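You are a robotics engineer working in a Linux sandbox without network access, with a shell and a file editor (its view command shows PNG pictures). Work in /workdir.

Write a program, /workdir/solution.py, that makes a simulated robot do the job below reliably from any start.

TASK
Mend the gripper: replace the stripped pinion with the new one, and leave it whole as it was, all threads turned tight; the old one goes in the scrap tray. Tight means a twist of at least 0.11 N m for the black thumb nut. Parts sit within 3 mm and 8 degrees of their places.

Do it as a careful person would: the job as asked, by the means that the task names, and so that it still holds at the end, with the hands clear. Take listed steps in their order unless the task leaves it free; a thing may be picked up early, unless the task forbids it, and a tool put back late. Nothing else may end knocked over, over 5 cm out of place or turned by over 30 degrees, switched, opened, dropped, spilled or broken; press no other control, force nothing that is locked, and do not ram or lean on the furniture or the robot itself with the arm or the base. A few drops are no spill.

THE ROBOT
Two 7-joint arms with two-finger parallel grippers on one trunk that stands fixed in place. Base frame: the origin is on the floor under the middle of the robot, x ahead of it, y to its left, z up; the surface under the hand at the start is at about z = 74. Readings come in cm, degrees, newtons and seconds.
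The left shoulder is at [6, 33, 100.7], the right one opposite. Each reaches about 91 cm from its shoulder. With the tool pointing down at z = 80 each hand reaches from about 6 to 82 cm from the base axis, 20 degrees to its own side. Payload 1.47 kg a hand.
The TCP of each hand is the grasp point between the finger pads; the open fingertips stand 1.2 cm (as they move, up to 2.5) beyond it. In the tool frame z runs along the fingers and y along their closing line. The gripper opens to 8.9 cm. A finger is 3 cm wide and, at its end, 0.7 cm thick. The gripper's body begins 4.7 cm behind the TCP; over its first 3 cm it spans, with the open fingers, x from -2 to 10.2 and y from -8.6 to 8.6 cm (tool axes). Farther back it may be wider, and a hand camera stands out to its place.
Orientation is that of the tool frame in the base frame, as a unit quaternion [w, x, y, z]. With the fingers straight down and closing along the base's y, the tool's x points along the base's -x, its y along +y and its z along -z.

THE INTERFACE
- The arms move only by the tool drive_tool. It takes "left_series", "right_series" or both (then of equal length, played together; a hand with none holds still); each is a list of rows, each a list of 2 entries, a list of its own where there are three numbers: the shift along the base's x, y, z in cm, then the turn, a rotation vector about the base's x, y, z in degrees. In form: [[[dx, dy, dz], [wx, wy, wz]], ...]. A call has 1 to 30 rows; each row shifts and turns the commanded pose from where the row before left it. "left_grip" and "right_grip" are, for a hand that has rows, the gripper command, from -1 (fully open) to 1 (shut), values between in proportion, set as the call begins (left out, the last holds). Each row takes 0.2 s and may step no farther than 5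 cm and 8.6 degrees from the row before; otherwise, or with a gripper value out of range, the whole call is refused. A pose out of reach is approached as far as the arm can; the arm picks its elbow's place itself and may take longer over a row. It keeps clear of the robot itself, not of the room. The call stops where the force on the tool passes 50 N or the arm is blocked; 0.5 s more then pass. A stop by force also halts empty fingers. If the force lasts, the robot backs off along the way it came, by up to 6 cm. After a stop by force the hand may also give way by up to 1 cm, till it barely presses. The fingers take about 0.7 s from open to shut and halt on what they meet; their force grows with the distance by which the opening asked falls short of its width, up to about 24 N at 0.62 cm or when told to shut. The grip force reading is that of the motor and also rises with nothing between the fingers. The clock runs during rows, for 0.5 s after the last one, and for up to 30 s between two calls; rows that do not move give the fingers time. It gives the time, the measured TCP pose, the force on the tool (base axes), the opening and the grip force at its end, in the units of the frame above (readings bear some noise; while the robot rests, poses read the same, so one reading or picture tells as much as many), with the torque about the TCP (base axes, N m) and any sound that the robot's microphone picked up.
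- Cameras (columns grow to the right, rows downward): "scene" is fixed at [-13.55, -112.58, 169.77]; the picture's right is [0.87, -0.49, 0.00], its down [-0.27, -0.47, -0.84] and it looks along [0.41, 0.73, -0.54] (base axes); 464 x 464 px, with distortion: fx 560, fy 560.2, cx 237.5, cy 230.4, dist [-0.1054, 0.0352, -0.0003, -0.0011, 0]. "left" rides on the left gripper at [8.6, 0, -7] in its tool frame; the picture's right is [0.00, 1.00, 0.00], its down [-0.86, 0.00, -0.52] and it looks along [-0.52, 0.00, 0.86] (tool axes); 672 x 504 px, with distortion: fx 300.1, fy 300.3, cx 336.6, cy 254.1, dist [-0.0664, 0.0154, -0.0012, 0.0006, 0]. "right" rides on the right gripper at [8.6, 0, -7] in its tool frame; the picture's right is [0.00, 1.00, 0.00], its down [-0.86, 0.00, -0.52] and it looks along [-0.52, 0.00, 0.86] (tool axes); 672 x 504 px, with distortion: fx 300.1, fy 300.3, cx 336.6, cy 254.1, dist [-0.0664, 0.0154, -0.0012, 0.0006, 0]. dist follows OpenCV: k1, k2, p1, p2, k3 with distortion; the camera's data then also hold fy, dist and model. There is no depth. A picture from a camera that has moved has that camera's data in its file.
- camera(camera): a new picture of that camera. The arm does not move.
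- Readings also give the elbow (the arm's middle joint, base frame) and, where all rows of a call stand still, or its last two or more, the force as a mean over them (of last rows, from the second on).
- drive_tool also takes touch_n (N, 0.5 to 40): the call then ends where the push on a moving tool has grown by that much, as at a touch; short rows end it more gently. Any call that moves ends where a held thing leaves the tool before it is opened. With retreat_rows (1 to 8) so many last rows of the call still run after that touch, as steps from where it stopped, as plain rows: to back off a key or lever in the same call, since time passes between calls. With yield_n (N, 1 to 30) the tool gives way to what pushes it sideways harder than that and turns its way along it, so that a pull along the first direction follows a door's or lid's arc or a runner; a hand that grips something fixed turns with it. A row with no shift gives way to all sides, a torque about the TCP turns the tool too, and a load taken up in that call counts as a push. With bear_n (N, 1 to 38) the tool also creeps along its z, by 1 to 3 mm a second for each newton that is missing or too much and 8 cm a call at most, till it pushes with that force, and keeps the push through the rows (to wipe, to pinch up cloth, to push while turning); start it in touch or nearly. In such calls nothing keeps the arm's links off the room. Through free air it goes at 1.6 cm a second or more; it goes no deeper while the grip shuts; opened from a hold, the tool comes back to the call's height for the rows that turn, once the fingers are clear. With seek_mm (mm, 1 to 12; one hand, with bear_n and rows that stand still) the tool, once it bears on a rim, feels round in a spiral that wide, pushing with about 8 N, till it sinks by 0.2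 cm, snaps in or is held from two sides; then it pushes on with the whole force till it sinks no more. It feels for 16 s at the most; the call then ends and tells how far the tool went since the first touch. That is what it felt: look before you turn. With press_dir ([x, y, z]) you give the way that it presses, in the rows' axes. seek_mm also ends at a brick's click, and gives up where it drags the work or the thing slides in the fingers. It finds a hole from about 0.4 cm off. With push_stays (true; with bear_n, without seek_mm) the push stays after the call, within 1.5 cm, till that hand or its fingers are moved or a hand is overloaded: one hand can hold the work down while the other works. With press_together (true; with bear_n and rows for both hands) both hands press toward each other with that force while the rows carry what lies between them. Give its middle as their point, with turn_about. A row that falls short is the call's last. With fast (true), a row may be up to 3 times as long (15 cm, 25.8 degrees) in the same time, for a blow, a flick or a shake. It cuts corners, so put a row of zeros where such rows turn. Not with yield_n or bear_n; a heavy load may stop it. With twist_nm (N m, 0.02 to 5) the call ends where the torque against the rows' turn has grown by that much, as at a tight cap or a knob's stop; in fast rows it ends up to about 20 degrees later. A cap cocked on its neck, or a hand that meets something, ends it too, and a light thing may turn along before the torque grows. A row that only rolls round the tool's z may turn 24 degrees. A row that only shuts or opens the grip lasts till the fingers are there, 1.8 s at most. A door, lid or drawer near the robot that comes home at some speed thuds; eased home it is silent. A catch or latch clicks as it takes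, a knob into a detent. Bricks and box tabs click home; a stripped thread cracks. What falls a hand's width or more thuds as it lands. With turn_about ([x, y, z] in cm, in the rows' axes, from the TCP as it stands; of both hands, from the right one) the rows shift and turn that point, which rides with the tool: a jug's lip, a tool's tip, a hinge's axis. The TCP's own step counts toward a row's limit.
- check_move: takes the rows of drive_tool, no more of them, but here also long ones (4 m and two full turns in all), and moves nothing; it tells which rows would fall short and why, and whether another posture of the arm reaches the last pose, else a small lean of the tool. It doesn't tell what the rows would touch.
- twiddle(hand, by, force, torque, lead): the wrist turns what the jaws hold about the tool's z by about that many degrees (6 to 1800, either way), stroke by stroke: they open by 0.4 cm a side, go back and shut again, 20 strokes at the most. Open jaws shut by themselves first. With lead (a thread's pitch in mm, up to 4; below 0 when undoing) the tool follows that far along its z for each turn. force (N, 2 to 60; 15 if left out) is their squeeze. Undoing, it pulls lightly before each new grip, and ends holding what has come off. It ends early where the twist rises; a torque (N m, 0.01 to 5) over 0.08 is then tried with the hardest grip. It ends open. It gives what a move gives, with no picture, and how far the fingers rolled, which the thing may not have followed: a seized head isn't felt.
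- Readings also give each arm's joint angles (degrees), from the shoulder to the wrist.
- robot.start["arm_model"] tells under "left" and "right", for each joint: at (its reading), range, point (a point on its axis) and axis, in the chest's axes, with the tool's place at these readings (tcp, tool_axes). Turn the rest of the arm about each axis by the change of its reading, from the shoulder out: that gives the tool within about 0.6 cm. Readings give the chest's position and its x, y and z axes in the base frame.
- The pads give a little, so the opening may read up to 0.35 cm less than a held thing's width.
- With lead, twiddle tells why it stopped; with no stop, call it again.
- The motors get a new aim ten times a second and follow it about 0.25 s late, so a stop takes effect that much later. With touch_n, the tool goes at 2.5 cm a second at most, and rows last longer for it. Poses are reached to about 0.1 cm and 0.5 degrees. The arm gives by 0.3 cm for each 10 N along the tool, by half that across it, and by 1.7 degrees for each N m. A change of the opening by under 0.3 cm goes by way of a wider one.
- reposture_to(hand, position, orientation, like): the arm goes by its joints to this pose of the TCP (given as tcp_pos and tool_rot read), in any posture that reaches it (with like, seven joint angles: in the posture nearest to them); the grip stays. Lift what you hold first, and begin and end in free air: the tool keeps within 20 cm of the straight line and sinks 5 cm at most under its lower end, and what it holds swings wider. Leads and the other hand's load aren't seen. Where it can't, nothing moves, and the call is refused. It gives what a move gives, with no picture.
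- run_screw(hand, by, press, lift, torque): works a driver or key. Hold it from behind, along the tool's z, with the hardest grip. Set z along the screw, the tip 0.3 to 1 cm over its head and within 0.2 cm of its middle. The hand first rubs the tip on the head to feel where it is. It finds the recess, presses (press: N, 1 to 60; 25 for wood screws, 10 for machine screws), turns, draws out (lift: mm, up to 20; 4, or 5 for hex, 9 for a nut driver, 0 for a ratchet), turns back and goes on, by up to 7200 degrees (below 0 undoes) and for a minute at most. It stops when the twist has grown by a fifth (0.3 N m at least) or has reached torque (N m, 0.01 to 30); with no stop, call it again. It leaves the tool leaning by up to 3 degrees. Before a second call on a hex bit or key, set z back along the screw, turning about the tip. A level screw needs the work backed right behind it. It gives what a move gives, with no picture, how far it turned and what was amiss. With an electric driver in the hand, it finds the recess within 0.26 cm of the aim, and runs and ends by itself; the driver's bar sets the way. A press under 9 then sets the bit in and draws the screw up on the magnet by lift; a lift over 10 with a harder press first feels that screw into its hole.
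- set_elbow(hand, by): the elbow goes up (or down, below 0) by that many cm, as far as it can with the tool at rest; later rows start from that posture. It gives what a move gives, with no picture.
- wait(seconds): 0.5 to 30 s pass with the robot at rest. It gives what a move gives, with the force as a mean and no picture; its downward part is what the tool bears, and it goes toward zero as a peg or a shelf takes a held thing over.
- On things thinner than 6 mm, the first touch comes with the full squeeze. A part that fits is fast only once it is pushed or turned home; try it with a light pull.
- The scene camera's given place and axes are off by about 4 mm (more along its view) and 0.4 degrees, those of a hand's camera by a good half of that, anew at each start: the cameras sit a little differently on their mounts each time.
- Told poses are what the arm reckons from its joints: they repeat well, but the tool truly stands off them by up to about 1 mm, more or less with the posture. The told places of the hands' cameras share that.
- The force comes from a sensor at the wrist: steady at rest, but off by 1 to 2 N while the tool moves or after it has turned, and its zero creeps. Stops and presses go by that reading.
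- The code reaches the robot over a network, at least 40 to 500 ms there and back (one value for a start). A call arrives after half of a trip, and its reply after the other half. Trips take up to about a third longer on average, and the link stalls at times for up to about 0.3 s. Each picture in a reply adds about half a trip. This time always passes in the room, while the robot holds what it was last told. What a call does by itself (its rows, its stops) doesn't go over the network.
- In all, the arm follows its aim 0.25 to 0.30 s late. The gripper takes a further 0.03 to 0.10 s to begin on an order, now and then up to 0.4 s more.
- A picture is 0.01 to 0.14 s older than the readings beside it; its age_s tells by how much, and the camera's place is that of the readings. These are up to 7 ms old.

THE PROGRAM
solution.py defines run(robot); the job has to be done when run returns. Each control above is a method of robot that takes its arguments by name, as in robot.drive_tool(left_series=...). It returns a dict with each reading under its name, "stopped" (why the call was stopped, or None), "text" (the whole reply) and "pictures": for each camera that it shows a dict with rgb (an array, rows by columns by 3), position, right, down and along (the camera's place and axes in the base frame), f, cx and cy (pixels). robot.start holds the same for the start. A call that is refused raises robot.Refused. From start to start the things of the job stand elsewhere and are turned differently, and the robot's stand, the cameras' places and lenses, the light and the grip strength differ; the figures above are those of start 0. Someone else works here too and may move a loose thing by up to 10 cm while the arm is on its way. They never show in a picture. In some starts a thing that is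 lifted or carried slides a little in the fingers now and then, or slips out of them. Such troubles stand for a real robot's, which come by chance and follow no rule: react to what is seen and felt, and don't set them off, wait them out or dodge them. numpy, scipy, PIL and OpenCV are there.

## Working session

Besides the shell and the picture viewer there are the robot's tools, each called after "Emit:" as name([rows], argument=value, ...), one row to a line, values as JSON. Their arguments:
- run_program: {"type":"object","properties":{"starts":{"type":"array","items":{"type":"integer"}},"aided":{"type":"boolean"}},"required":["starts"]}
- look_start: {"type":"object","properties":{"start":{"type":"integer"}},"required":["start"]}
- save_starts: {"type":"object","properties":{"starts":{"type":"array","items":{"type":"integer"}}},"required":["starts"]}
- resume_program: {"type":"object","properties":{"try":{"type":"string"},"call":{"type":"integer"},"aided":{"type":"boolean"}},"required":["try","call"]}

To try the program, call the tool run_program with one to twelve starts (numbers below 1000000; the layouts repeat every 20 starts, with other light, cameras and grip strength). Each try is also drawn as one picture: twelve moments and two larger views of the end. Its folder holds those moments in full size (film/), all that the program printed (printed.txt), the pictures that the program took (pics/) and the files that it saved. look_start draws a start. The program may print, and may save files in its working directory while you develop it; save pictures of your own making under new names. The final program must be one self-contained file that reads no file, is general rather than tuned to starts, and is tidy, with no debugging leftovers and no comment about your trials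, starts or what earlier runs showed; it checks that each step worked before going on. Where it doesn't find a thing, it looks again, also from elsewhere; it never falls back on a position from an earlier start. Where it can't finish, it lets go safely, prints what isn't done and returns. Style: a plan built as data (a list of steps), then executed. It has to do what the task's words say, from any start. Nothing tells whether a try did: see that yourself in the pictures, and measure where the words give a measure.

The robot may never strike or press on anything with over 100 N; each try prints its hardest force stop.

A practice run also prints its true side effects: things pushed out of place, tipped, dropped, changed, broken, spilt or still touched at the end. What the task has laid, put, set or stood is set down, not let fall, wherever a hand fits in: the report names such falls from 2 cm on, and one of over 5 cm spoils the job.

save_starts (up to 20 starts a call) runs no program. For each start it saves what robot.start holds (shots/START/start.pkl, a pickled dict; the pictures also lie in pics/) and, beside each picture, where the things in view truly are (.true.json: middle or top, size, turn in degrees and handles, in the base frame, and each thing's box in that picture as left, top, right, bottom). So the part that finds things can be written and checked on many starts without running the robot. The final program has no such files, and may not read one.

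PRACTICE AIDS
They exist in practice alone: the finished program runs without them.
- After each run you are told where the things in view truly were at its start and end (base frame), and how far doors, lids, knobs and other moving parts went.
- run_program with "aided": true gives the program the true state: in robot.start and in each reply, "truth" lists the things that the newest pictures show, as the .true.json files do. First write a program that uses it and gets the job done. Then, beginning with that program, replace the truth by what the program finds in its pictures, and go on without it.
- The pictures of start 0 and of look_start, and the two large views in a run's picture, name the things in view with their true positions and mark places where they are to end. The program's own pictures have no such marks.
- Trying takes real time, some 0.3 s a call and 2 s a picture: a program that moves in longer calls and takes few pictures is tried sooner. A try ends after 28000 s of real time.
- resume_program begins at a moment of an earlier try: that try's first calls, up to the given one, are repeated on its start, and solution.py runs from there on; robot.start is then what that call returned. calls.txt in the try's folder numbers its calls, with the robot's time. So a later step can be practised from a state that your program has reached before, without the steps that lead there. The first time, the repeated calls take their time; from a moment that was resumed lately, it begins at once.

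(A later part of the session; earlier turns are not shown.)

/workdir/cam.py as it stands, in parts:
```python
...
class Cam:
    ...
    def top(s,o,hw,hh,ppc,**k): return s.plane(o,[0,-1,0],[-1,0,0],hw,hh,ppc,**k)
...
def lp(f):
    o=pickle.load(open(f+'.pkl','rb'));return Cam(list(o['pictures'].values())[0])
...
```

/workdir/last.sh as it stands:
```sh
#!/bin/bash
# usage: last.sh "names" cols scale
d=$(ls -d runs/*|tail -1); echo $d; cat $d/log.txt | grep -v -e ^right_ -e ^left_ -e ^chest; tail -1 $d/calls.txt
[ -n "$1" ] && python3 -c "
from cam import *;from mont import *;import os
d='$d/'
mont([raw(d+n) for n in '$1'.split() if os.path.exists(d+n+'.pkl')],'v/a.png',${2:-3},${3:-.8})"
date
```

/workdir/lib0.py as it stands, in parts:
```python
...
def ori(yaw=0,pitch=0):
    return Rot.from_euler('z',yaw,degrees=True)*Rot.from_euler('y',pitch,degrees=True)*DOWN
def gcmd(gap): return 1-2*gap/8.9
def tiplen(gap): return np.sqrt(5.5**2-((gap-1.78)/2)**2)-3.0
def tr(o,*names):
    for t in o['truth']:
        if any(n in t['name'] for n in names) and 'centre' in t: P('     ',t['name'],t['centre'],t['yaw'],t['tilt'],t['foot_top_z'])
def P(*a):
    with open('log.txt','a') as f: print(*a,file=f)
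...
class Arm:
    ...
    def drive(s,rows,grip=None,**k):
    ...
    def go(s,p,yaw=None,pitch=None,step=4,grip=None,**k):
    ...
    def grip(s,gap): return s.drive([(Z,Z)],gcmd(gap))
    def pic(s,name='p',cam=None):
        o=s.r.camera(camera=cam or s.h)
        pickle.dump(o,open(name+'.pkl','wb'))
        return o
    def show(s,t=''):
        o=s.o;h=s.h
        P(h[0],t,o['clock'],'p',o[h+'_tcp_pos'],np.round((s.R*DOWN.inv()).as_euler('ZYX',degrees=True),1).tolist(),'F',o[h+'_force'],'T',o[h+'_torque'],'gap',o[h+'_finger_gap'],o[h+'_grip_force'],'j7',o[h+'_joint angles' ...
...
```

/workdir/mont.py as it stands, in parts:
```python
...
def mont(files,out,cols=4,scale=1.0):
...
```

```bash
cd /workdir; cat >> lib0.py <<'E'
def roll(A,deg,grip=None,step=23.5,**k):
    n=int(np.ceil(abs(deg)/step));ax=-A.C.apply([0,0,1])
    o=A.drive([(Z,ax*deg/n)]*n,grip,**k);A.yaw+=deg;return o
def true(o,name,near):
    c=[t for t in o['truth'] if name in t['name'] and 'centre' in t]
    return np.array(min(c,key=lambda t:np.linalg.norm(np.array(t['centre'][:2])-near[:2]))['centre'])
def hold(A,s,b,along=2.7):
    tip=np.array([b[0],b[1]+s*along,78.9]);u=ori(270*s,-33).apply([0,0,1])
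    A.go(tip-u*(tiplen(7.2)+6),270*s,-33,grip=-1)
    A.go(tip-u*tiplen(7.2),step=.5,touch_n=5);A.show()
    A.grip(0);A.drive([([0,0,-.2],Z)]);A.show('held')
def unhold(A,s):
    A.grip(8.9);u=A.C.apply([0,0,1]);A.go(A.c-8*u);A.go(A.c+[0,8*s,5],pitch=0)
E
cat lib0.py > solution.py; cat >> solution.py <<'E'
def run(robot):
    L=Arm(robot,'left');R=Arm(robot,'right')
    c=np.array([45.68,12.88,0])
    L.go(c+[0,0,84.4],270,0);L.pic('m0')
    for off in [(0,0),(.1,0),(0,.17),(-.3,0)]:
        L.go(c+[*off,84.3]);L.show(f'over{off}')
        L.go(c+[*off,83.5],step=.1,touch_n=3);L.show('touch');tr(L.o,'nut')
        L.go(c+[*off,84.3])
    L.go(c+[0,0,86]);L.go([38,17,86]);L.go([38,17,78.6]);L.go([38,17,77],step=.1,touch_n=2);L.show('nut down');L.pic('m1')
    L.grip(3);L.go([38,17,82]);tr(L.pic('m2'),'nut');L.go([38,17,92]);L.go([48,20,92])
    unhold(R,-1)
    o=L.pic('m3');b=true(o,'body',[48,8]);tr(o,'body','rack','finger')
    hold(L,1,b)
    R.go([48,4.7,91],grip=gcmd(4));o=R.pic('m4');f=true(o,'finger',[47,4]);b=true(o,'body',[48,8])
    R.go([b[0],f[1],84.9],step=1);R.show();R.grip(0);R.show()
    R.drive([([0,0,.15],Z)]*8);R.show('pulled');tr(R.o,'body','rack','finger')
    R.go(R.c+[0,0,2.5]);R.go([36,-4,88.6]);R.go([36,-4,80.3]);R.go([36,-4,78.5],step=.1,touch_n=2);R.show('touch')
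    R.grip(4);R.go([36,-4,86]);R.pic('m5');R.go([50.3,3.2,87],grip=gcmd(3));o=R.pic('m6');n=true(o,'nut',[50,3])
    R.go([n[0],n[1],86],-320);R.go([n[0],n[1],82.95],step=1);R.show()
    for k in range(17):
        R.grip(0)
        o=roll(R,140,step=23.5 if k<3 else 25 if k<5 else 47,**({} if k<3 else {'fast':True}));R.show('roll')
        if k>=13:
            z=R.p[2];R.drive([([0,0,.2],Z)]);R.show('pull')
            if R.p[2]-z>.1:break
            R.drive([([0,0,-.2],Z)])
        R.drive([([0,0,.031],Z)],gcmd(2.4))
        roll(R,-140)
    R.go([n[0],n[1],86],-270);R.go([36,3,86]);R.go([36,3,78.6]);R.go([36,3,77],step=.1,touch_n=2);R.show('nut down')
    R.grip(3);R.go([36,3,82]);R.pic('m7');R.go([36,3,88])
    unhold(L,1);L.go([48,30,95])
    R.go([48,8,88],grip=gcmd(5.2));o=R.pic('c0');b=true(o,'cover',[48,8]);tr(o,'body','rack','cover','pinion')
    R.go([48,8,88],-180);R.pic('c1')
    R.go([b[0],b[1],82.85],step=.5,touch_n=4);R.show();R.grip(0);R.show();R.pic('c2')
    for k in range(4):R.drive([([0,0,.2],Z)]);R.show('lift')
    tr(R.o,'body','rack','cover','pinion')
    if R.F[2]<-2:return
    R.go([b[0],b[1],85],step=.3);R.pic('c3');R.go([b[0],b[1],87])
    R.go([34,-14,87]);R.go([34,-14,78.6]);R.go([34,-14,77],step=.1,touch_n=2);R.show('cover down')
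    R.grip(5.2);R.go([34,-14,84]);R.pic('c4');R.go([34,-14,88])
    R.go([48,8,88],grip=-1);R.pic('i0');R.go([43,8,84]);R.pic('i1');R.go([48,8,87],-270);R.pic('i2');R.go([48,12,84]);o=R.pic('i3');tr(o,'body','rack','cover','pinion')
    R.grip(3);R.go([b[0],b[1],85]);R.go([b[0],b[1],82.8],step=.5,touch_n=4);R.grip(0);R.show();R.pic('i4')
    for k in range(4):R.drive([([0,0,.2],Z)]);R.show('lift')
    tr(R.pic('i5'),'body','rack','cover','pinion')
E
sed -i "s/step=23.5 if k<3 else 25 if k<5 else 47/step=23.5 if k<3 else 25/" solution.py
python3 - <<'E'
s=open('/workdir/solution.py').read()
s=s.replace("        roll(R,-140)\n","""        try: roll(R,-140,**({'step':47,'fast':True} if k in(5,6) else {}));R.show('back') if k<7 else 0
        except robot.Refused as e: P(e);roll(R,-140)
""")
open('/workdir/solution.py','w').write(s)
E
```

```text
(no output)
```

Emit:
resume_program(try="006_start8", call=142, aided=true)

```text
start 8: the program ran to its end; ended at 426 s after 177 calls; force stops 0; side effects: wj pinion worn is still touched; picture: runs/007_start8/film.png
truly, at the start (base frame, cm): new pinion middle [49.2, 17.8, 76.0], turned 174.0 degrees; grey gear cover middle [48.0, 8.0, 80.6], turned -90.0 degrees; white toothed rack middle [46.1, 6.7, 80.2], turned -90.0 degrees; orange gripper finger middle [47.3, 4.6, 83.7], turned -90.0 degrees; black thumb nut middle [50.3, 3.2, 80.8], turned -90.0 degrees; orange gripper finger middle [48.7, 11.4, 83.7], turned 90.0 degrees; black thumb nut middle [45.7, 12.8, 80.8], turned -90.0 degrees; stripped pinion middle [48.0, 7.9, 80.2], turned -90.0 degrees; scrap tray top [46.5, -14.5, 75.2], turned -90.0 degrees; scrap tray middle [46.5, -14.5, 75.9], turned -90.0 degrees; teal gripper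 body middle [48.0, 8.0, 77.8], turned -90.0 degrees; grey work mat middle [44.5, 8.0, 74.9], turned -90.0 degrees; gripper leaflet middle [77.5, 6.1, 87.3], turned -87.0 degrees
truly, at the end (base frame, cm): new pinion middle [49.2, 17.8, 76.0], turned 174.0 degrees; grey gear cover middle [33.9, -14.2, 75.5], turned -90.0 degrees; white toothed rack middle [46.2, 6.7, 80.2], turned -91.0 degrees; white toothed rack middle [50.1, 8.8, 80.2], turned 90.0 degrees; orange gripper finger middle [35.1, -4.0, 78.2], turned -90.0 degrees; black thumb nut middle [36.2, -19.0, 75.7], turned 67.0 degrees; orange gripper finger middle [39.0, 24.0, 78.2], turned 90.0 degrees; black thumb nut middle [37.9, 16.9, 75.4], turned -82.0 degrees; stripped pinion middle [48.2, 7.6, 81.1], turned -101.0 degrees; scrap tray top [46.5, -14.5, 75.2], turned -90.0 degrees; teal gripper body middle [48.1, 7.7, 77.8], turned -90.0 degrees; grey work mat middle [44.5, 8.0, 74.9], turned -90.0 degrees; scrap tray middle [46.5, -14.5, 75.9], turned -90.0 degrees; gripper leaflet middle [77.5, 6.1, 87.3], turned -87.0 degrees
```

```bash
cd /workdir; ./last.sh "m0 m2 m4 c0 c1 c3 c4 i0 i1 i3 i4 i5" 3 .9| cut -c1-170
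```

```text
runs/007_start8
l over(0, 0) 208.8 p [45.59, 12.9, 84.23] [-89.8, 0.1, -0.1] F [0.1, -0.4, 0.0] T [0.05, 0.03, 0.0] gap 1.56 27.8 j7 117.3 
l touch 211.0 p [45.68, 12.93, 83.71] [-89.8, -0.1, -0.1] F [0.6, -0.1, -0.9] T [0.01, 0.02, 0.0] gap 1.56 27.6 j7 117.2 stopped in row 8 (left hand): the force on the to
      black thumb nut [50.3, 3.3, 80.8] -90.0 0 [80.2, 81.4]
      black thumb nut [45.7, 12.9, 81.3] -88.0 0 [80.7, 81.9]
l over(0.1, 0) 212.7 p [45.77, 12.95, 84.31] [-89.8, 0.1, -0.1] F [-0.2, -0.1, 0.0] T [0.01, -0.04, 0.0] gap 1.56 28.2 j7 117.1 
l touch 215.1 p [45.73, 12.93, 83.7] [-89.8, -0.1, -0.1] F [-0.2, -0.1, 0.6] T [0.0, 0.01, 0.0] gap 1.56 27.9 j7 117.2 stopped in row 8 (left hand): the force on the tool
      black thumb nut [50.3, 3.3, 80.8] -90.0 0 [80.2, 81.4]
      black thumb nut [45.7, 12.9, 81.3] -88.0 0 [80.7, 81.9]
l over(0, 0.17) 216.9 p [45.63, 13.1, 84.3] [-89.8, 0.1, -0.1] F [0.1, 0.1, -0.4] T [-0.02, 0.01, 0.0] gap 1.56 27.7 j7 117.0 
l touch 219.3 p [45.72, 13.03, 83.74] [-89.8, -0.1, -0.1] F [1.1, -0.4, -0.3] T [-0.05, 0.03, 0.0] gap 1.52 28.0 j7 117.1 stopped in row 8 (left hand): the force on the t
      black thumb nut [50.3, 3.3, 80.8] -90.0 0 [80.2, 81.4]
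      black thumb nut [45.7, 12.9, 81.3] -82.0 0 [80.7, 81.9]
l over(-0.3, 0) 221.1 p [45.36, 12.91, 84.27] [-89.8, 0.1, -0.1] F [0.1, 0.1, 0.4] T [-0.01, 0.01, 0.01] gap 1.52 27.8 j7 117.4 
l touch 222.8 p [45.42, 12.9, 83.95] [-89.8, 0.1, -0.1] F [0.4, -0.1, 0.0] T [0.0, 0.05, 0.0] gap 1.52 27.8 j7 117.4 stopped in row 6 (left hand): the force on the tool c
      black thumb nut [50.3, 3.3, 80.8] -90.0 0 [80.2, 81.4]
      black thumb nut [45.4, 12.8, 81.5] -82.0 0 [80.9, 82.1]
l nut down 229.1 p [37.96, 16.97, 77.86] [-89.8, 0.0, -0.2] F [-0.4, -0.2, 0.6] T [-0.02, -0.02, 0.0] gap 1.52 28.1 j7 116.8 stopped in row 9 (left hand): the force on th
      black thumb nut [50.4, 3.2, 80.8] -90.0 0 [80.2, 81.4]
      black thumb nut [37.9, 16.9, 75.4] -82.0 0 [74.8, 76.0]
      white toothed rack [46.2, 6.9, 80.2] -90.0 3 [79.0, 81.5]
      white toothed rack [49.9, 9.2, 80.2] 91.0 0 [79.0, 81.4]
      orange gripper finger [47.3, 4.8, 83.7] -90.0 3 [80.2, 87.2]
      orange gripper finger [39.0, 24.0, 78.2] 90.0 0 [74.8, 81.6]
      teal gripper body [48.0, 8.0, 77.8] -90.0 0 [74.8, 80.9]
l  242.5 p [47.97, 11.69, 80.37] [-89.7, -32.9, -0.3] F [0.0, 0.0, -0.1] T [-0.01, 0.0, 0.01] gap 8.89 0.2 j7 58.6 
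l held 245.1 p [47.96, 11.74, 80.41] [-89.8, -32.9, -0.2] F [-3.1, 1.2, 6.5] T [0.03, -0.13, 0.05] gap 6.98 28.0 j7 58.6 
r  248.6 p [48.0, 4.7, 84.93] [90.2, -0.1, 0.2] F [-0.2, 0.1, -0.3] T [-0.02, -0.03, 0.01] gap 3.98 0.1 j7 129.4 
r  249.8 p [47.99, 4.7, 84.92] [90.2, -0.1, 0.2] F [0.2, 0.3, -0.3] T [-0.06, 0.02, 0.0] gap 1.79 28.4 j7 129.4 
r pulled 252.0 p [47.97, 4.71, 86.13] [90.2, -0.2, 0.2] F [-0.4, 0.0, -0.5] T [-0.01, -0.07, 0.0] gap 1.79 27.8 j7 129.5 heard: pop
      white toothed rack [46.1, 7.0, 80.2] -89.0 0 [79.0, 81.4]
      white toothed rack [49.8, 9.1, 80.2] 91.0 0 [79.0, 81.4]
      orange gripper finger [47.0, 4.9, 84.9] -90.0 0 [81.5, 88.3]
      orange gripper finger [39.0, 24.0, 78.2] 90.0 0 [74.8, 81.6]
      teal gripper body [47.9, 8.0, 77.8] -90.0 0 [74.8, 80.9]
r touch 258.2 p [36.11, -4.13, 79.41] [90.1, -0.2, 0.2] F [0.0, 0.3, 0.1] T [-0.04, -0.02, 0.0] gap 1.79 28.0 j7 132.4 stopped in row 10 (right hand): the force on the to
r  265.5 p [50.39, 3.14, 82.93] [39.9, -0.1, 0.2] F [-0.2, 0.3, 0.3] T [-0.03, -0.03, -0.01] gap 3.0 0.1 j7 173.8 
r roll 268.3 p [50.27, 3.26, 83.0] [179.8, -0.2, 0.2] F [-1.5, 1.9, -0.2] T [0.06, 0.03, -0.02] gap 1.52 27.5 j7 44.2 
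r back 271.1 p [50.39, 3.16, 83.01] [39.6, 0.1, 0.4] F [0.3, 0.3, -0.1] T [-0.04, 0.05, -0.01] gap 2.46 0.0 j7 173.4 
r roll 274.0 p [50.29, 3.24, 83.05] [179.7, -0.2, 0.3] F [-2.4, 1.6, 0.0] T [-0.06, -0.04, -0.02] gap 1.52 28.2 j7 44.0 
r back 276.8 p [50.46, 3.06, 83.07] [39.7, 0.0, 0.0] F [0.1, 0.4, -0.2] T [-0.06, 0.02, -0.01] gap 2.42 0.0 j7 173.4 
r roll 279.6 p [50.32, 3.27, 83.07] [-179.8, -0.1, 0.2] F [-1.3, 2.7, -0.2] T [-0.02, 0.05, -0.02] gap 1.48 27.6 j7 43.3 
r back 282.4 p [50.45, 3.11, 83.08] [39.7, -0.2, 0.3] F [-0.1, 0.7, 0.2] T [-0.08, 0.0, 0.0] gap 2.38 0.0 j7 172.9 
r roll 285.2 p [50.3, 3.26, 83.11] [180.0, -0.1, 0.1] F [-1.7, 3.2, -0.5] T [-0.06, 0.02, -0.02] gap 1.44 27.5 j7 43.3 
r back 288.1 p [50.4, 3.13, 83.14] [39.5, -0.0, 0.4] F [0.0, 0.1, 0.1] T [-0.03, 0.01, 0.0] gap 2.38 0.2 j7 173.0 
r roll 290.9 p [50.29, 3.24, 83.15] [179.9, -0.3, 0.0] F [-2.9, 1.0, 2.1] T [-0.01, 0.05, 0.02] gap 1.44 28.2 j7 42.9 
r back 294.3 p [50.42, 3.09, 83.11] [39.8, 0.0, 0.3] F [-0.2, -0.3, 0.0] T [0.05, -0.03, -0.01] gap 2.38 0.0 j7 172.8 
r roll 297.1 p [50.32, 3.25, 83.19] [179.7, -0.3, 0.2] F [-2.4, 0.7, 1.9] T [0.0, 0.15, 0.0] gap 1.44 28.3 j7 43.2 
row 1 steps farther than a row can; nothing moved
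r roll 302.9 p [50.26, 3.26, 83.18] [-179.8, -0.2, 0.1] F [-1.8, 2.8, -0.4] T [0.04, 0.02, -0.02] gap 1.44 27.9 j7 42.6 
row 1 steps farther than a row can; nothing moved
r roll 308.6 p [50.34, 3.26, 83.27] [179.8, -0.1, -0.1] F [-0.4, 3.0, 0.6] T [0.02, 0.02, -0.01] gap 1.44 28.1 j7 42.9 
r roll 314.2 p [50.34, 3.24, 83.28] [179.9, -0.2, 0.0] F [-1.8, 3.1, -0.2] T [0.0, 0.03, -0.01] gap 1.44 28.1 j7 42.7 
r roll 319.9 p [50.3, 3.25, 83.3] [179.7, -0.3, 0.1] F [-0.9, 2.5, -0.3] T [0.0, 0.03, -0.02] gap 1.44 28.3 j7 42.9 
r roll 325.7 p [50.32, 3.26, 83.34] [179.8, -0.2, 0.2] F [-2.4, 0.8, 1.6] T [0.0, 0.04, 0.0] gap 1.44 28.2 j7 42.8 
r roll 331.4 p [50.33, 3.24, 83.34] [179.7, 0.1, 0.1] F [-1.0, 2.6, -0.1] T [-0.01, 0.0, -0.02] gap 1.44 28.1 j7 43.0 
r roll 337.2 p [50.35, 3.27, 83.36] [179.9, -0.1, 0.0] F [-0.3, 3.1, -0.1] T [0.07, 0.02, -0.01] gap 1.44 27.8 j7 42.6 
r roll 342.9 p [50.34, 3.27, 83.36] [179.8, -0.2, 0.1] F [-2.4, 1.3, 0.7] T [0.01, 0.05, -0.01] gap 1.44 28.0 j7 42.7 
r pull 343.8 p [50.25, 3.17, 83.38] [179.8, -0.3, 0.1] F [-1.1, 2.6, -2.8] T [-0.01, 0.0, 0.01] gap 1.44 28.4 j7 42.7 
r roll 350.4 p [50.31, 3.25, 83.46] [-179.9, -0.0, 0.2] F [-1.7, 1.6, 0.3] T [0.0, 0.08, 0.01] gap 1.44 27.9 j7 42.7 
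r pull 351.2 p [50.32, 3.25, 83.46] [-180.0, 0.0, 0.2] F [-1.4, 2.4, -0.8] T [0.02, 0.03, 0.0] gap 1.44 28.1 j7 42.7 
r roll 357.7 p [50.37, 3.21, 83.47] [-179.9, -0.1, -0.1] F [-0.9, 2.2, 0.9] T [0.01, 0.05, 0.0] gap 1.44 27.9 j7 42.3 
r pull 358.5 p [50.34, 3.23, 83.55] [-180.0, -0.2, -0.1] F [-0.9, 2.3, -0.5] T [0.04, -0.01, 0.0] gap 1.44 28.1 j7 42.4 
r roll 365.6 p [50.3, 3.22, 83.5] [179.9, -0.3, 0.1] F [-1.3, 1.9, -0.2] T [0.03, 0.09, 0.0] gap 1.44 27.6 j7 42.6 
r pull 366.4 p [50.26, 3.25, 83.56] [179.8, -0.3, 0.1] F [-1.7, 2.3, -0.8] T [0.03, 0.05, 0.01] gap 1.44 27.9 j7 42.6 
r nut down 378.3 p [36.08, 2.94, 77.31] [89.8, 0.0, 0.3] F [-0.3, -0.5, 0.1] T [0.04, -0.01, 0.0] gap 2.38 0.2 j7 138.2 stopped in row 15 (right hand): the force on the t
      new pinion [49.2, 17.8, 76.0] 174.0 0 [74.8, 77.2]
      grey gear cover [48.0, 7.9, 80.6] -90.0 0 [79.9, 81.4]
      white toothed rack [46.1, 7.0, 80.2] -90.0 0 [79.0, 81.4]
      white toothed rack [49.9, 9.0, 80.2] 90.0 0 [79.0, 81.4]
      stripped pinion [48.0, 7.8, 80.2] -101.0 0 [79.0, 81.4]
      teal gripper body [48.0, 8.0, 77.8] -90.0 0 [74.8, 80.9]
r  394.1 p [48.1, 7.81, 82.82] [179.7, 0.0, 0.5] F [0.0, 0.1, -0.2] T [-0.01, 0.01, 0.0] gap 5.15 0.0 j7 48.5 
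r  395.1 p [48.1, 7.9, 82.88] [179.7, 0.1, 0.1] F [-0.5, 2.1, 0.4] T [0.01, -0.02, 0.02] gap 4.02 27.7 j7 48.4 
r lift 396.1 p [48.12, 7.79, 82.94] [179.7, 0.1, 0.2] F [-0.1, 1.2, -0.4] T [0.01, 0.02, 0.0] gap 4.02 27.9 j7 48.3 
r lift 396.9 p [48.1, 7.77, 83.23] [179.7, 0.1, 0.2] F [-0.1, 0.3, -0.3] T [0.01, -0.01, 0.0] gap 4.02 27.7 j7 48.3 
r lift 397.7 p [48.13, 7.77, 83.43] [179.7, 0.1, 0.2] F [0.1, -0.1, -0.3] T [0.02, 0.01, 0.0] gap 4.02 28.0 j7 48.3 
r lift 398.5 p [48.12, 7.76, 83.63] [179.7, 0.1, 0.2] F [-0.1, -0.2, -0.7] T [0.04, -0.01, 0.0] gap 4.02 27.6 j7 48.2 
      new pinion [49.2, 17.8, 76.0] 174.0 0 [74.8, 77.2]
      grey gear cover [48.0, 7.7, 81.4] -90.0 0 [80.6, 82.2]
      white toothed rack [46.1, 6.7, 80.2] -90.0 0 [79.0, 81.4]
      white toothed rack [49.9, 8.8, 80.2] 90.0 0 [79.0, 81.4]
      stripped pinion [48.0, 7.6, 80.2] -102.0 0 [79.0, 81.4]
      teal gripper body [48.0, 7.7, 77.8] -90.0 0 [74.8, 80.9]
r cover down 406.8 p [34.09, -14.11, 77.83] [179.7, -0.1, 0.2] F [0.2, -0.1, 0.1] T [-0.03, -0.02, 0.01] gap 4.02 28.3 j7 34.2 stopped in row 9 (right hand): the force on
      new pinion [49.2, 17.8, 76.0] 174.0 0 [74.8, 77.2]
      grey gear cover [33.9, -14.2, 75.5] -90.0 0 [74.8, 76.3]
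      white toothed rack [46.1, 6.7, 80.2] -90.0 0 [79.0, 81.4]
      white toothed rack [49.9, 8.8, 80.2] 90.0 0 [79.0, 81.4]
      stripped pinion [48.0, 7.6, 80.2] -102.0 0 [79.0, 81.4]
      teal gripper body [48.0, 7.7, 77.8] -90.0 0 [74.8, 80.9]
r  422.1 p [48.14, 7.8, 82.78] [89.8, 0.0, 0.3] F [-1.9, 0.3, 0.0] T [0.05, 0.04, 0.0] gap 1.48 28.0 j7 132.7 
r lift 423.0 p [48.13, 7.79, 83.0] [89.7, 0.0, 0.2] F [-0.9, 0.1, -0.5] T [0.04, 0.0, 0.0] gap 1.48 27.8 j7 132.8 
r lift 423.9 p [48.14, 7.8, 83.2] [89.8, 0.0, 0.2] F [-0.4, 0.0, -0.1] T [0.01, 0.05, 0.0] gap 1.48 28.1 j7 132.8 
r lift 424.7 p [48.15, 7.8, 83.41] [89.8, 0.0, 0.2] F [-0.3, 0.0, -0.4] T [0.0, 0.0, -0.01] gap 1.48 28.1 j7 132.8 
r lift 425.5 p [48.15, 7.79, 83.6] [89.8, 0.0, 0.2] F [0.1, 0.1, -0.3] T [-0.02, 0.04, -0.01] gap 1.48 28.0 j7 132.8 
      new pinion [49.2, 17.8, 76.0] 174.0 0 [74.8, 77.2]
      grey gear cover [33.9, -14.2, 75.5] -90.0 0 [74.8, 76.3]
      white toothed rack [46.2, 6.7, 80.2] -91.0 0 [79.0, 81.4]
      white toothed rack [50.1, 8.8, 80.2] 90.0 0 [79.0, 81.4]
      stripped pinion [48.2, 7.6, 81.1] -101.0 1 [79.9, 82.3]
      teal gripper body [48.1, 7.7, 77.8] -90.0 0 [74.8, 80.9]
317 425.5 s camera
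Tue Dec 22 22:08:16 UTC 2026
```

View /workdir/v/a.png

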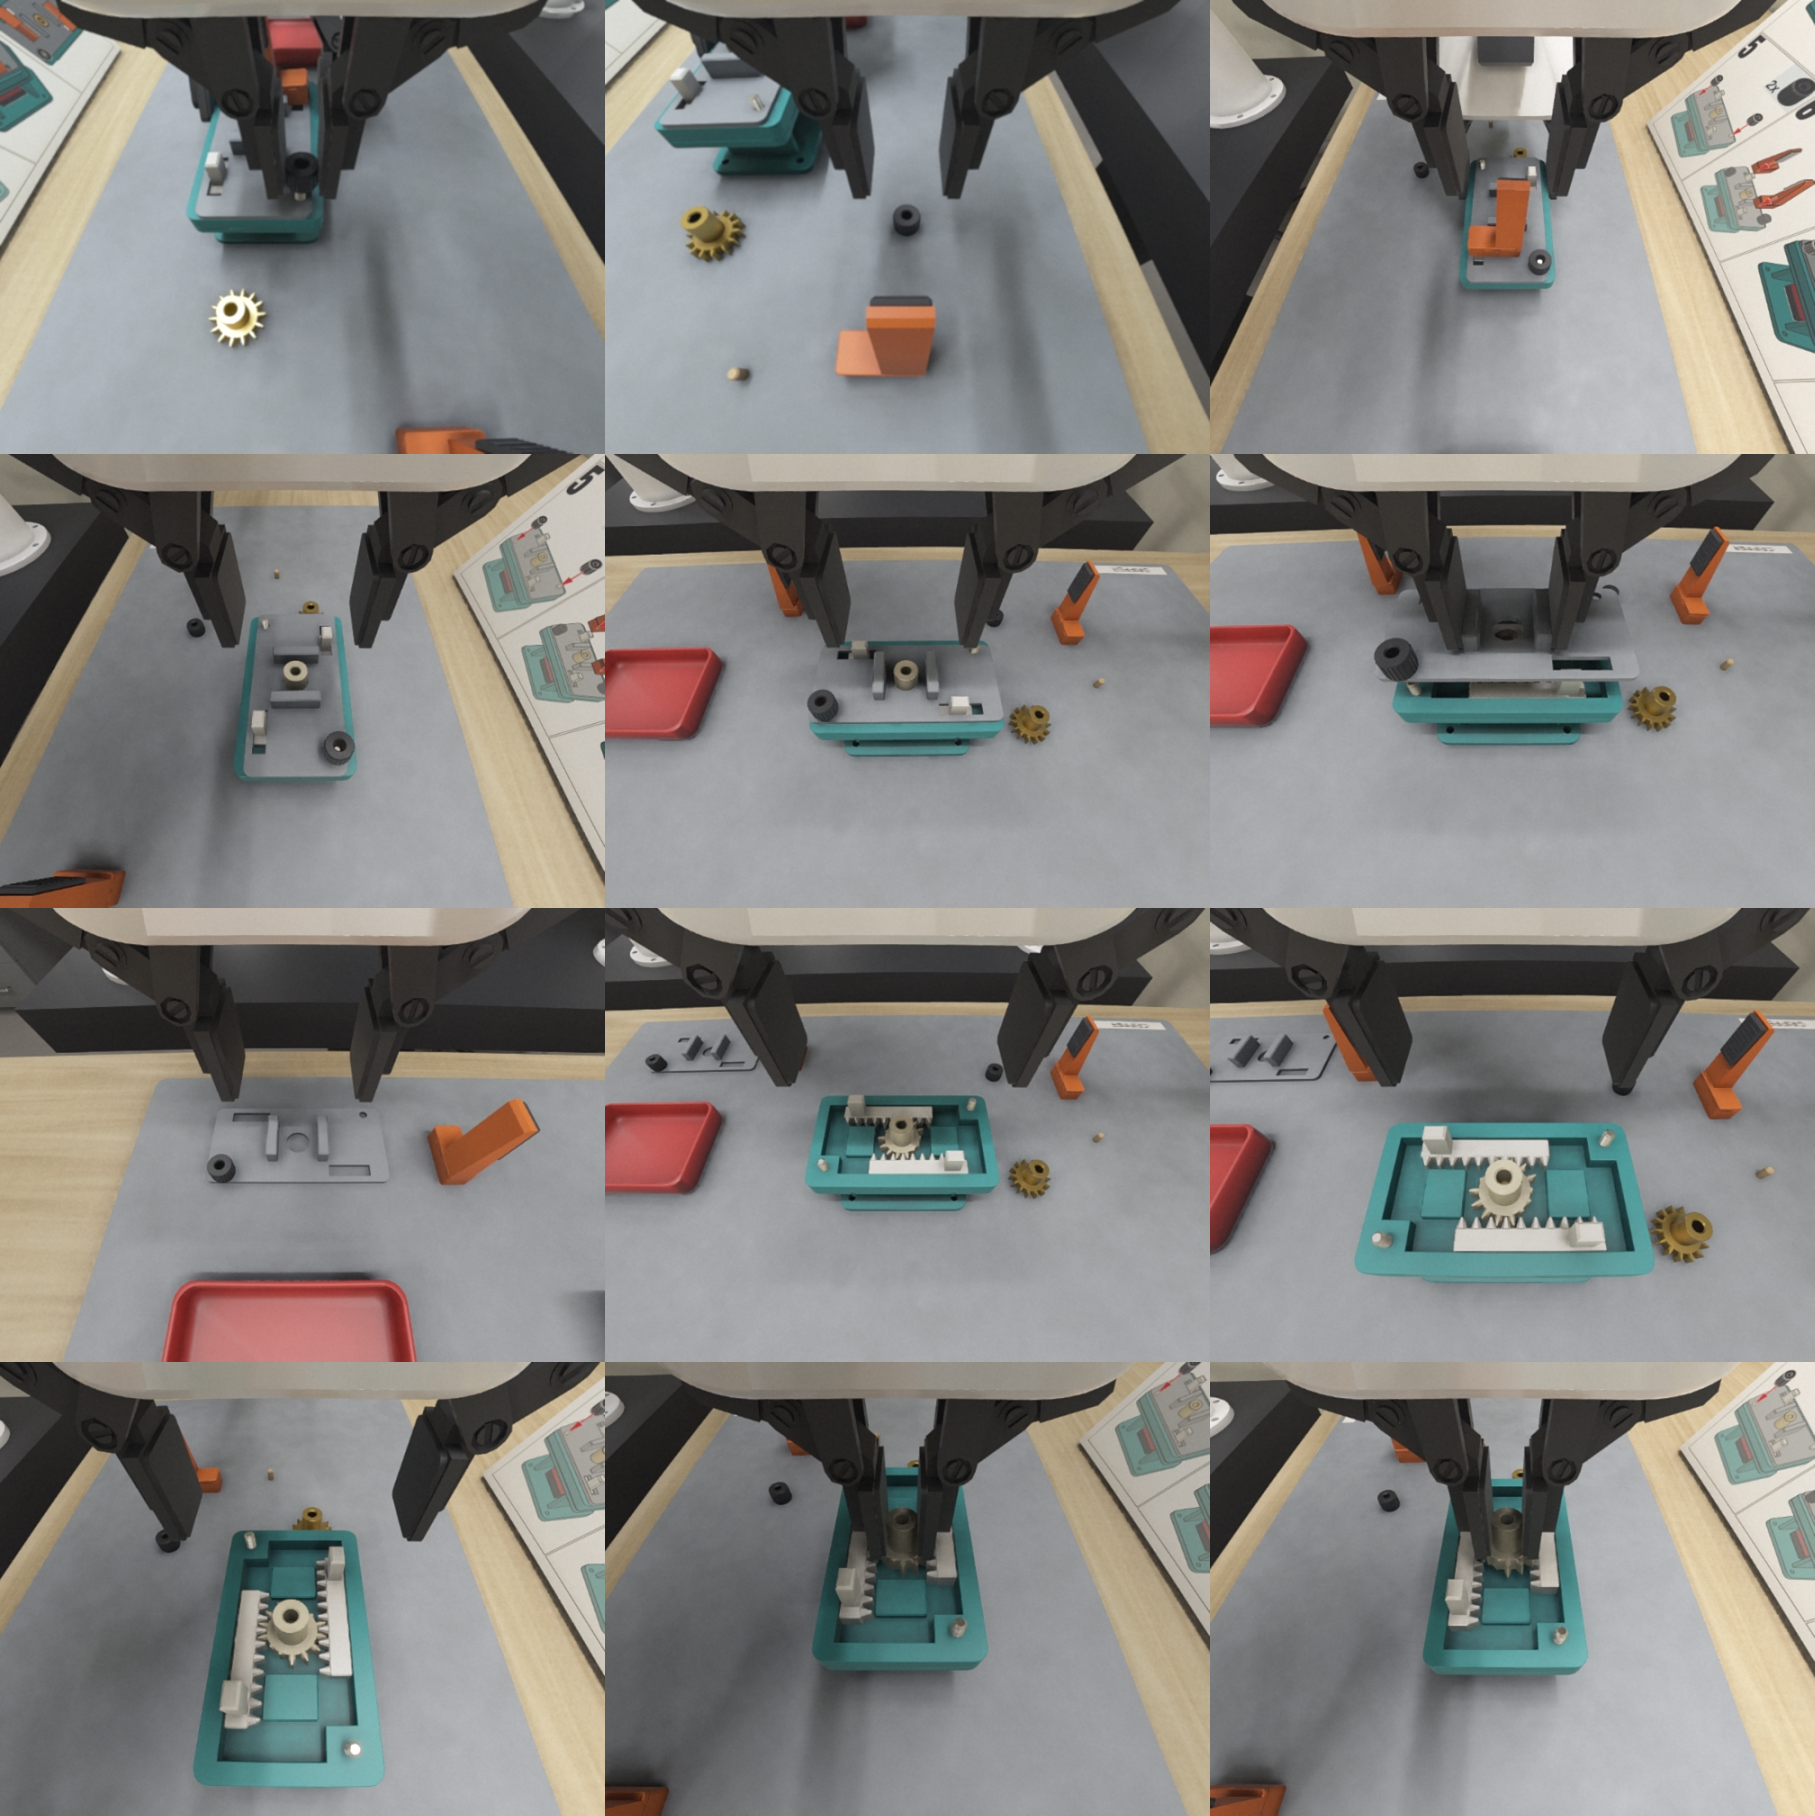

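```bash
cd /workdir; python3 -c "
from cam import *;from mont import *
d='runs/007_start8/'
mont([lp(d+'i0').top([48,7.7,79.9],7,4.5,65),lp(d+'i1').top([48,7.7,79.9],7,4.5,65),lp(d+'c4').top([33.9,-14.2,75.1],7,4.5,65,gain=1.2),lp(d+'c1').top([48,7.9,80.2],7,4.5,65,gain=1.2)],'v/b.png',2,1)
"
```

```text
(no output)
```

View /workdir/v/b.png

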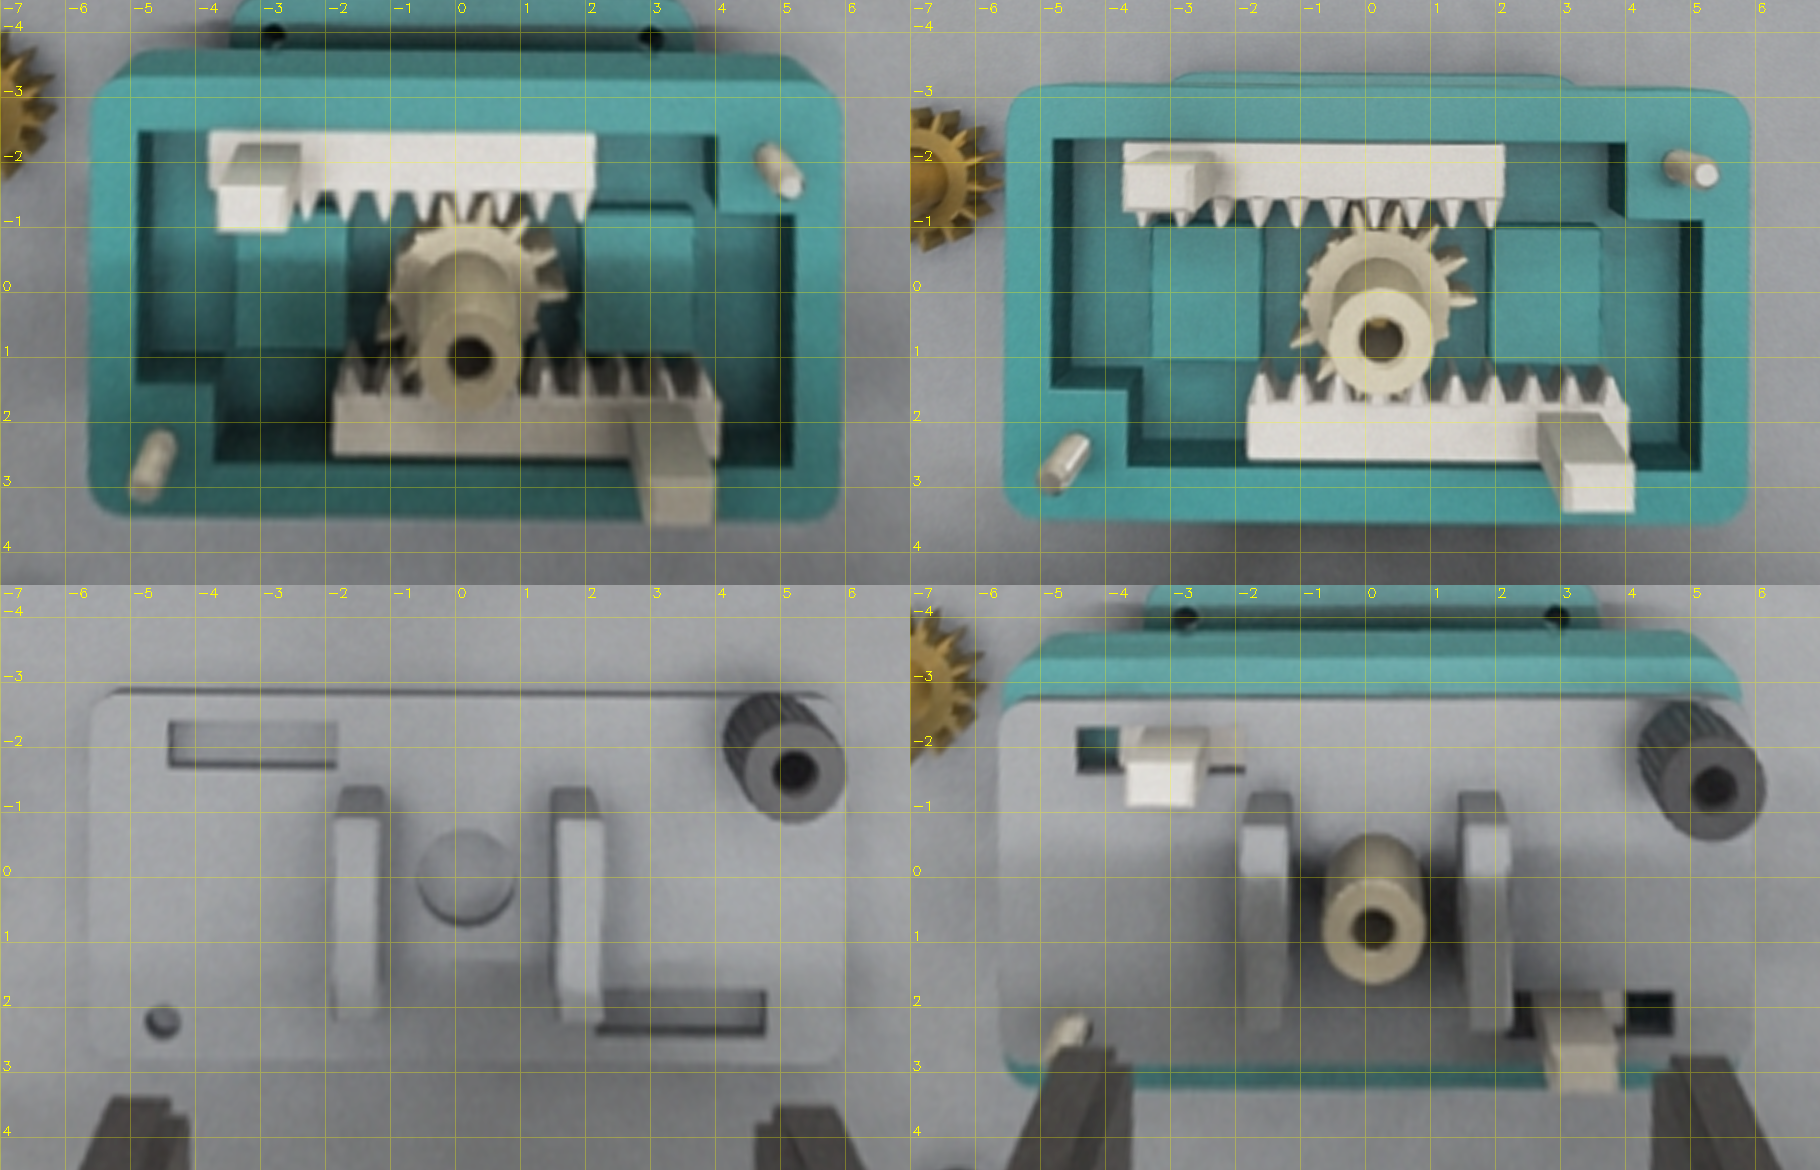

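```bash
cd /workdir
cat lib0.py > solution.py; cat >> solution.py <<'E'
def run(robot):
    L=Arm(robot,'left');R=Arm(robot,'right')
    b=true(robot.start,'body',[48,8])
    R.go([38,b[1]-30,100])
    for A,s in((L,1),(R,-1)):
        for k in range(4):
            A.go([b[0],b[1],90.5],90*k*s,0);o=A.pic(f'{A.h}{k}');pickle.dump(A.o,open(f'{A.h}{k}_o.pkl','wb'))
        A.go([b[0]-2,b[1]+7*s,88]);o=A.pic(f'{A.h}4');pickle.dump(A.o,open(f'{A.h}4_o.pkl','wb'))
        if s>0:A.go([38,b[1]+30,100])
E
```

```text
(no output)
```

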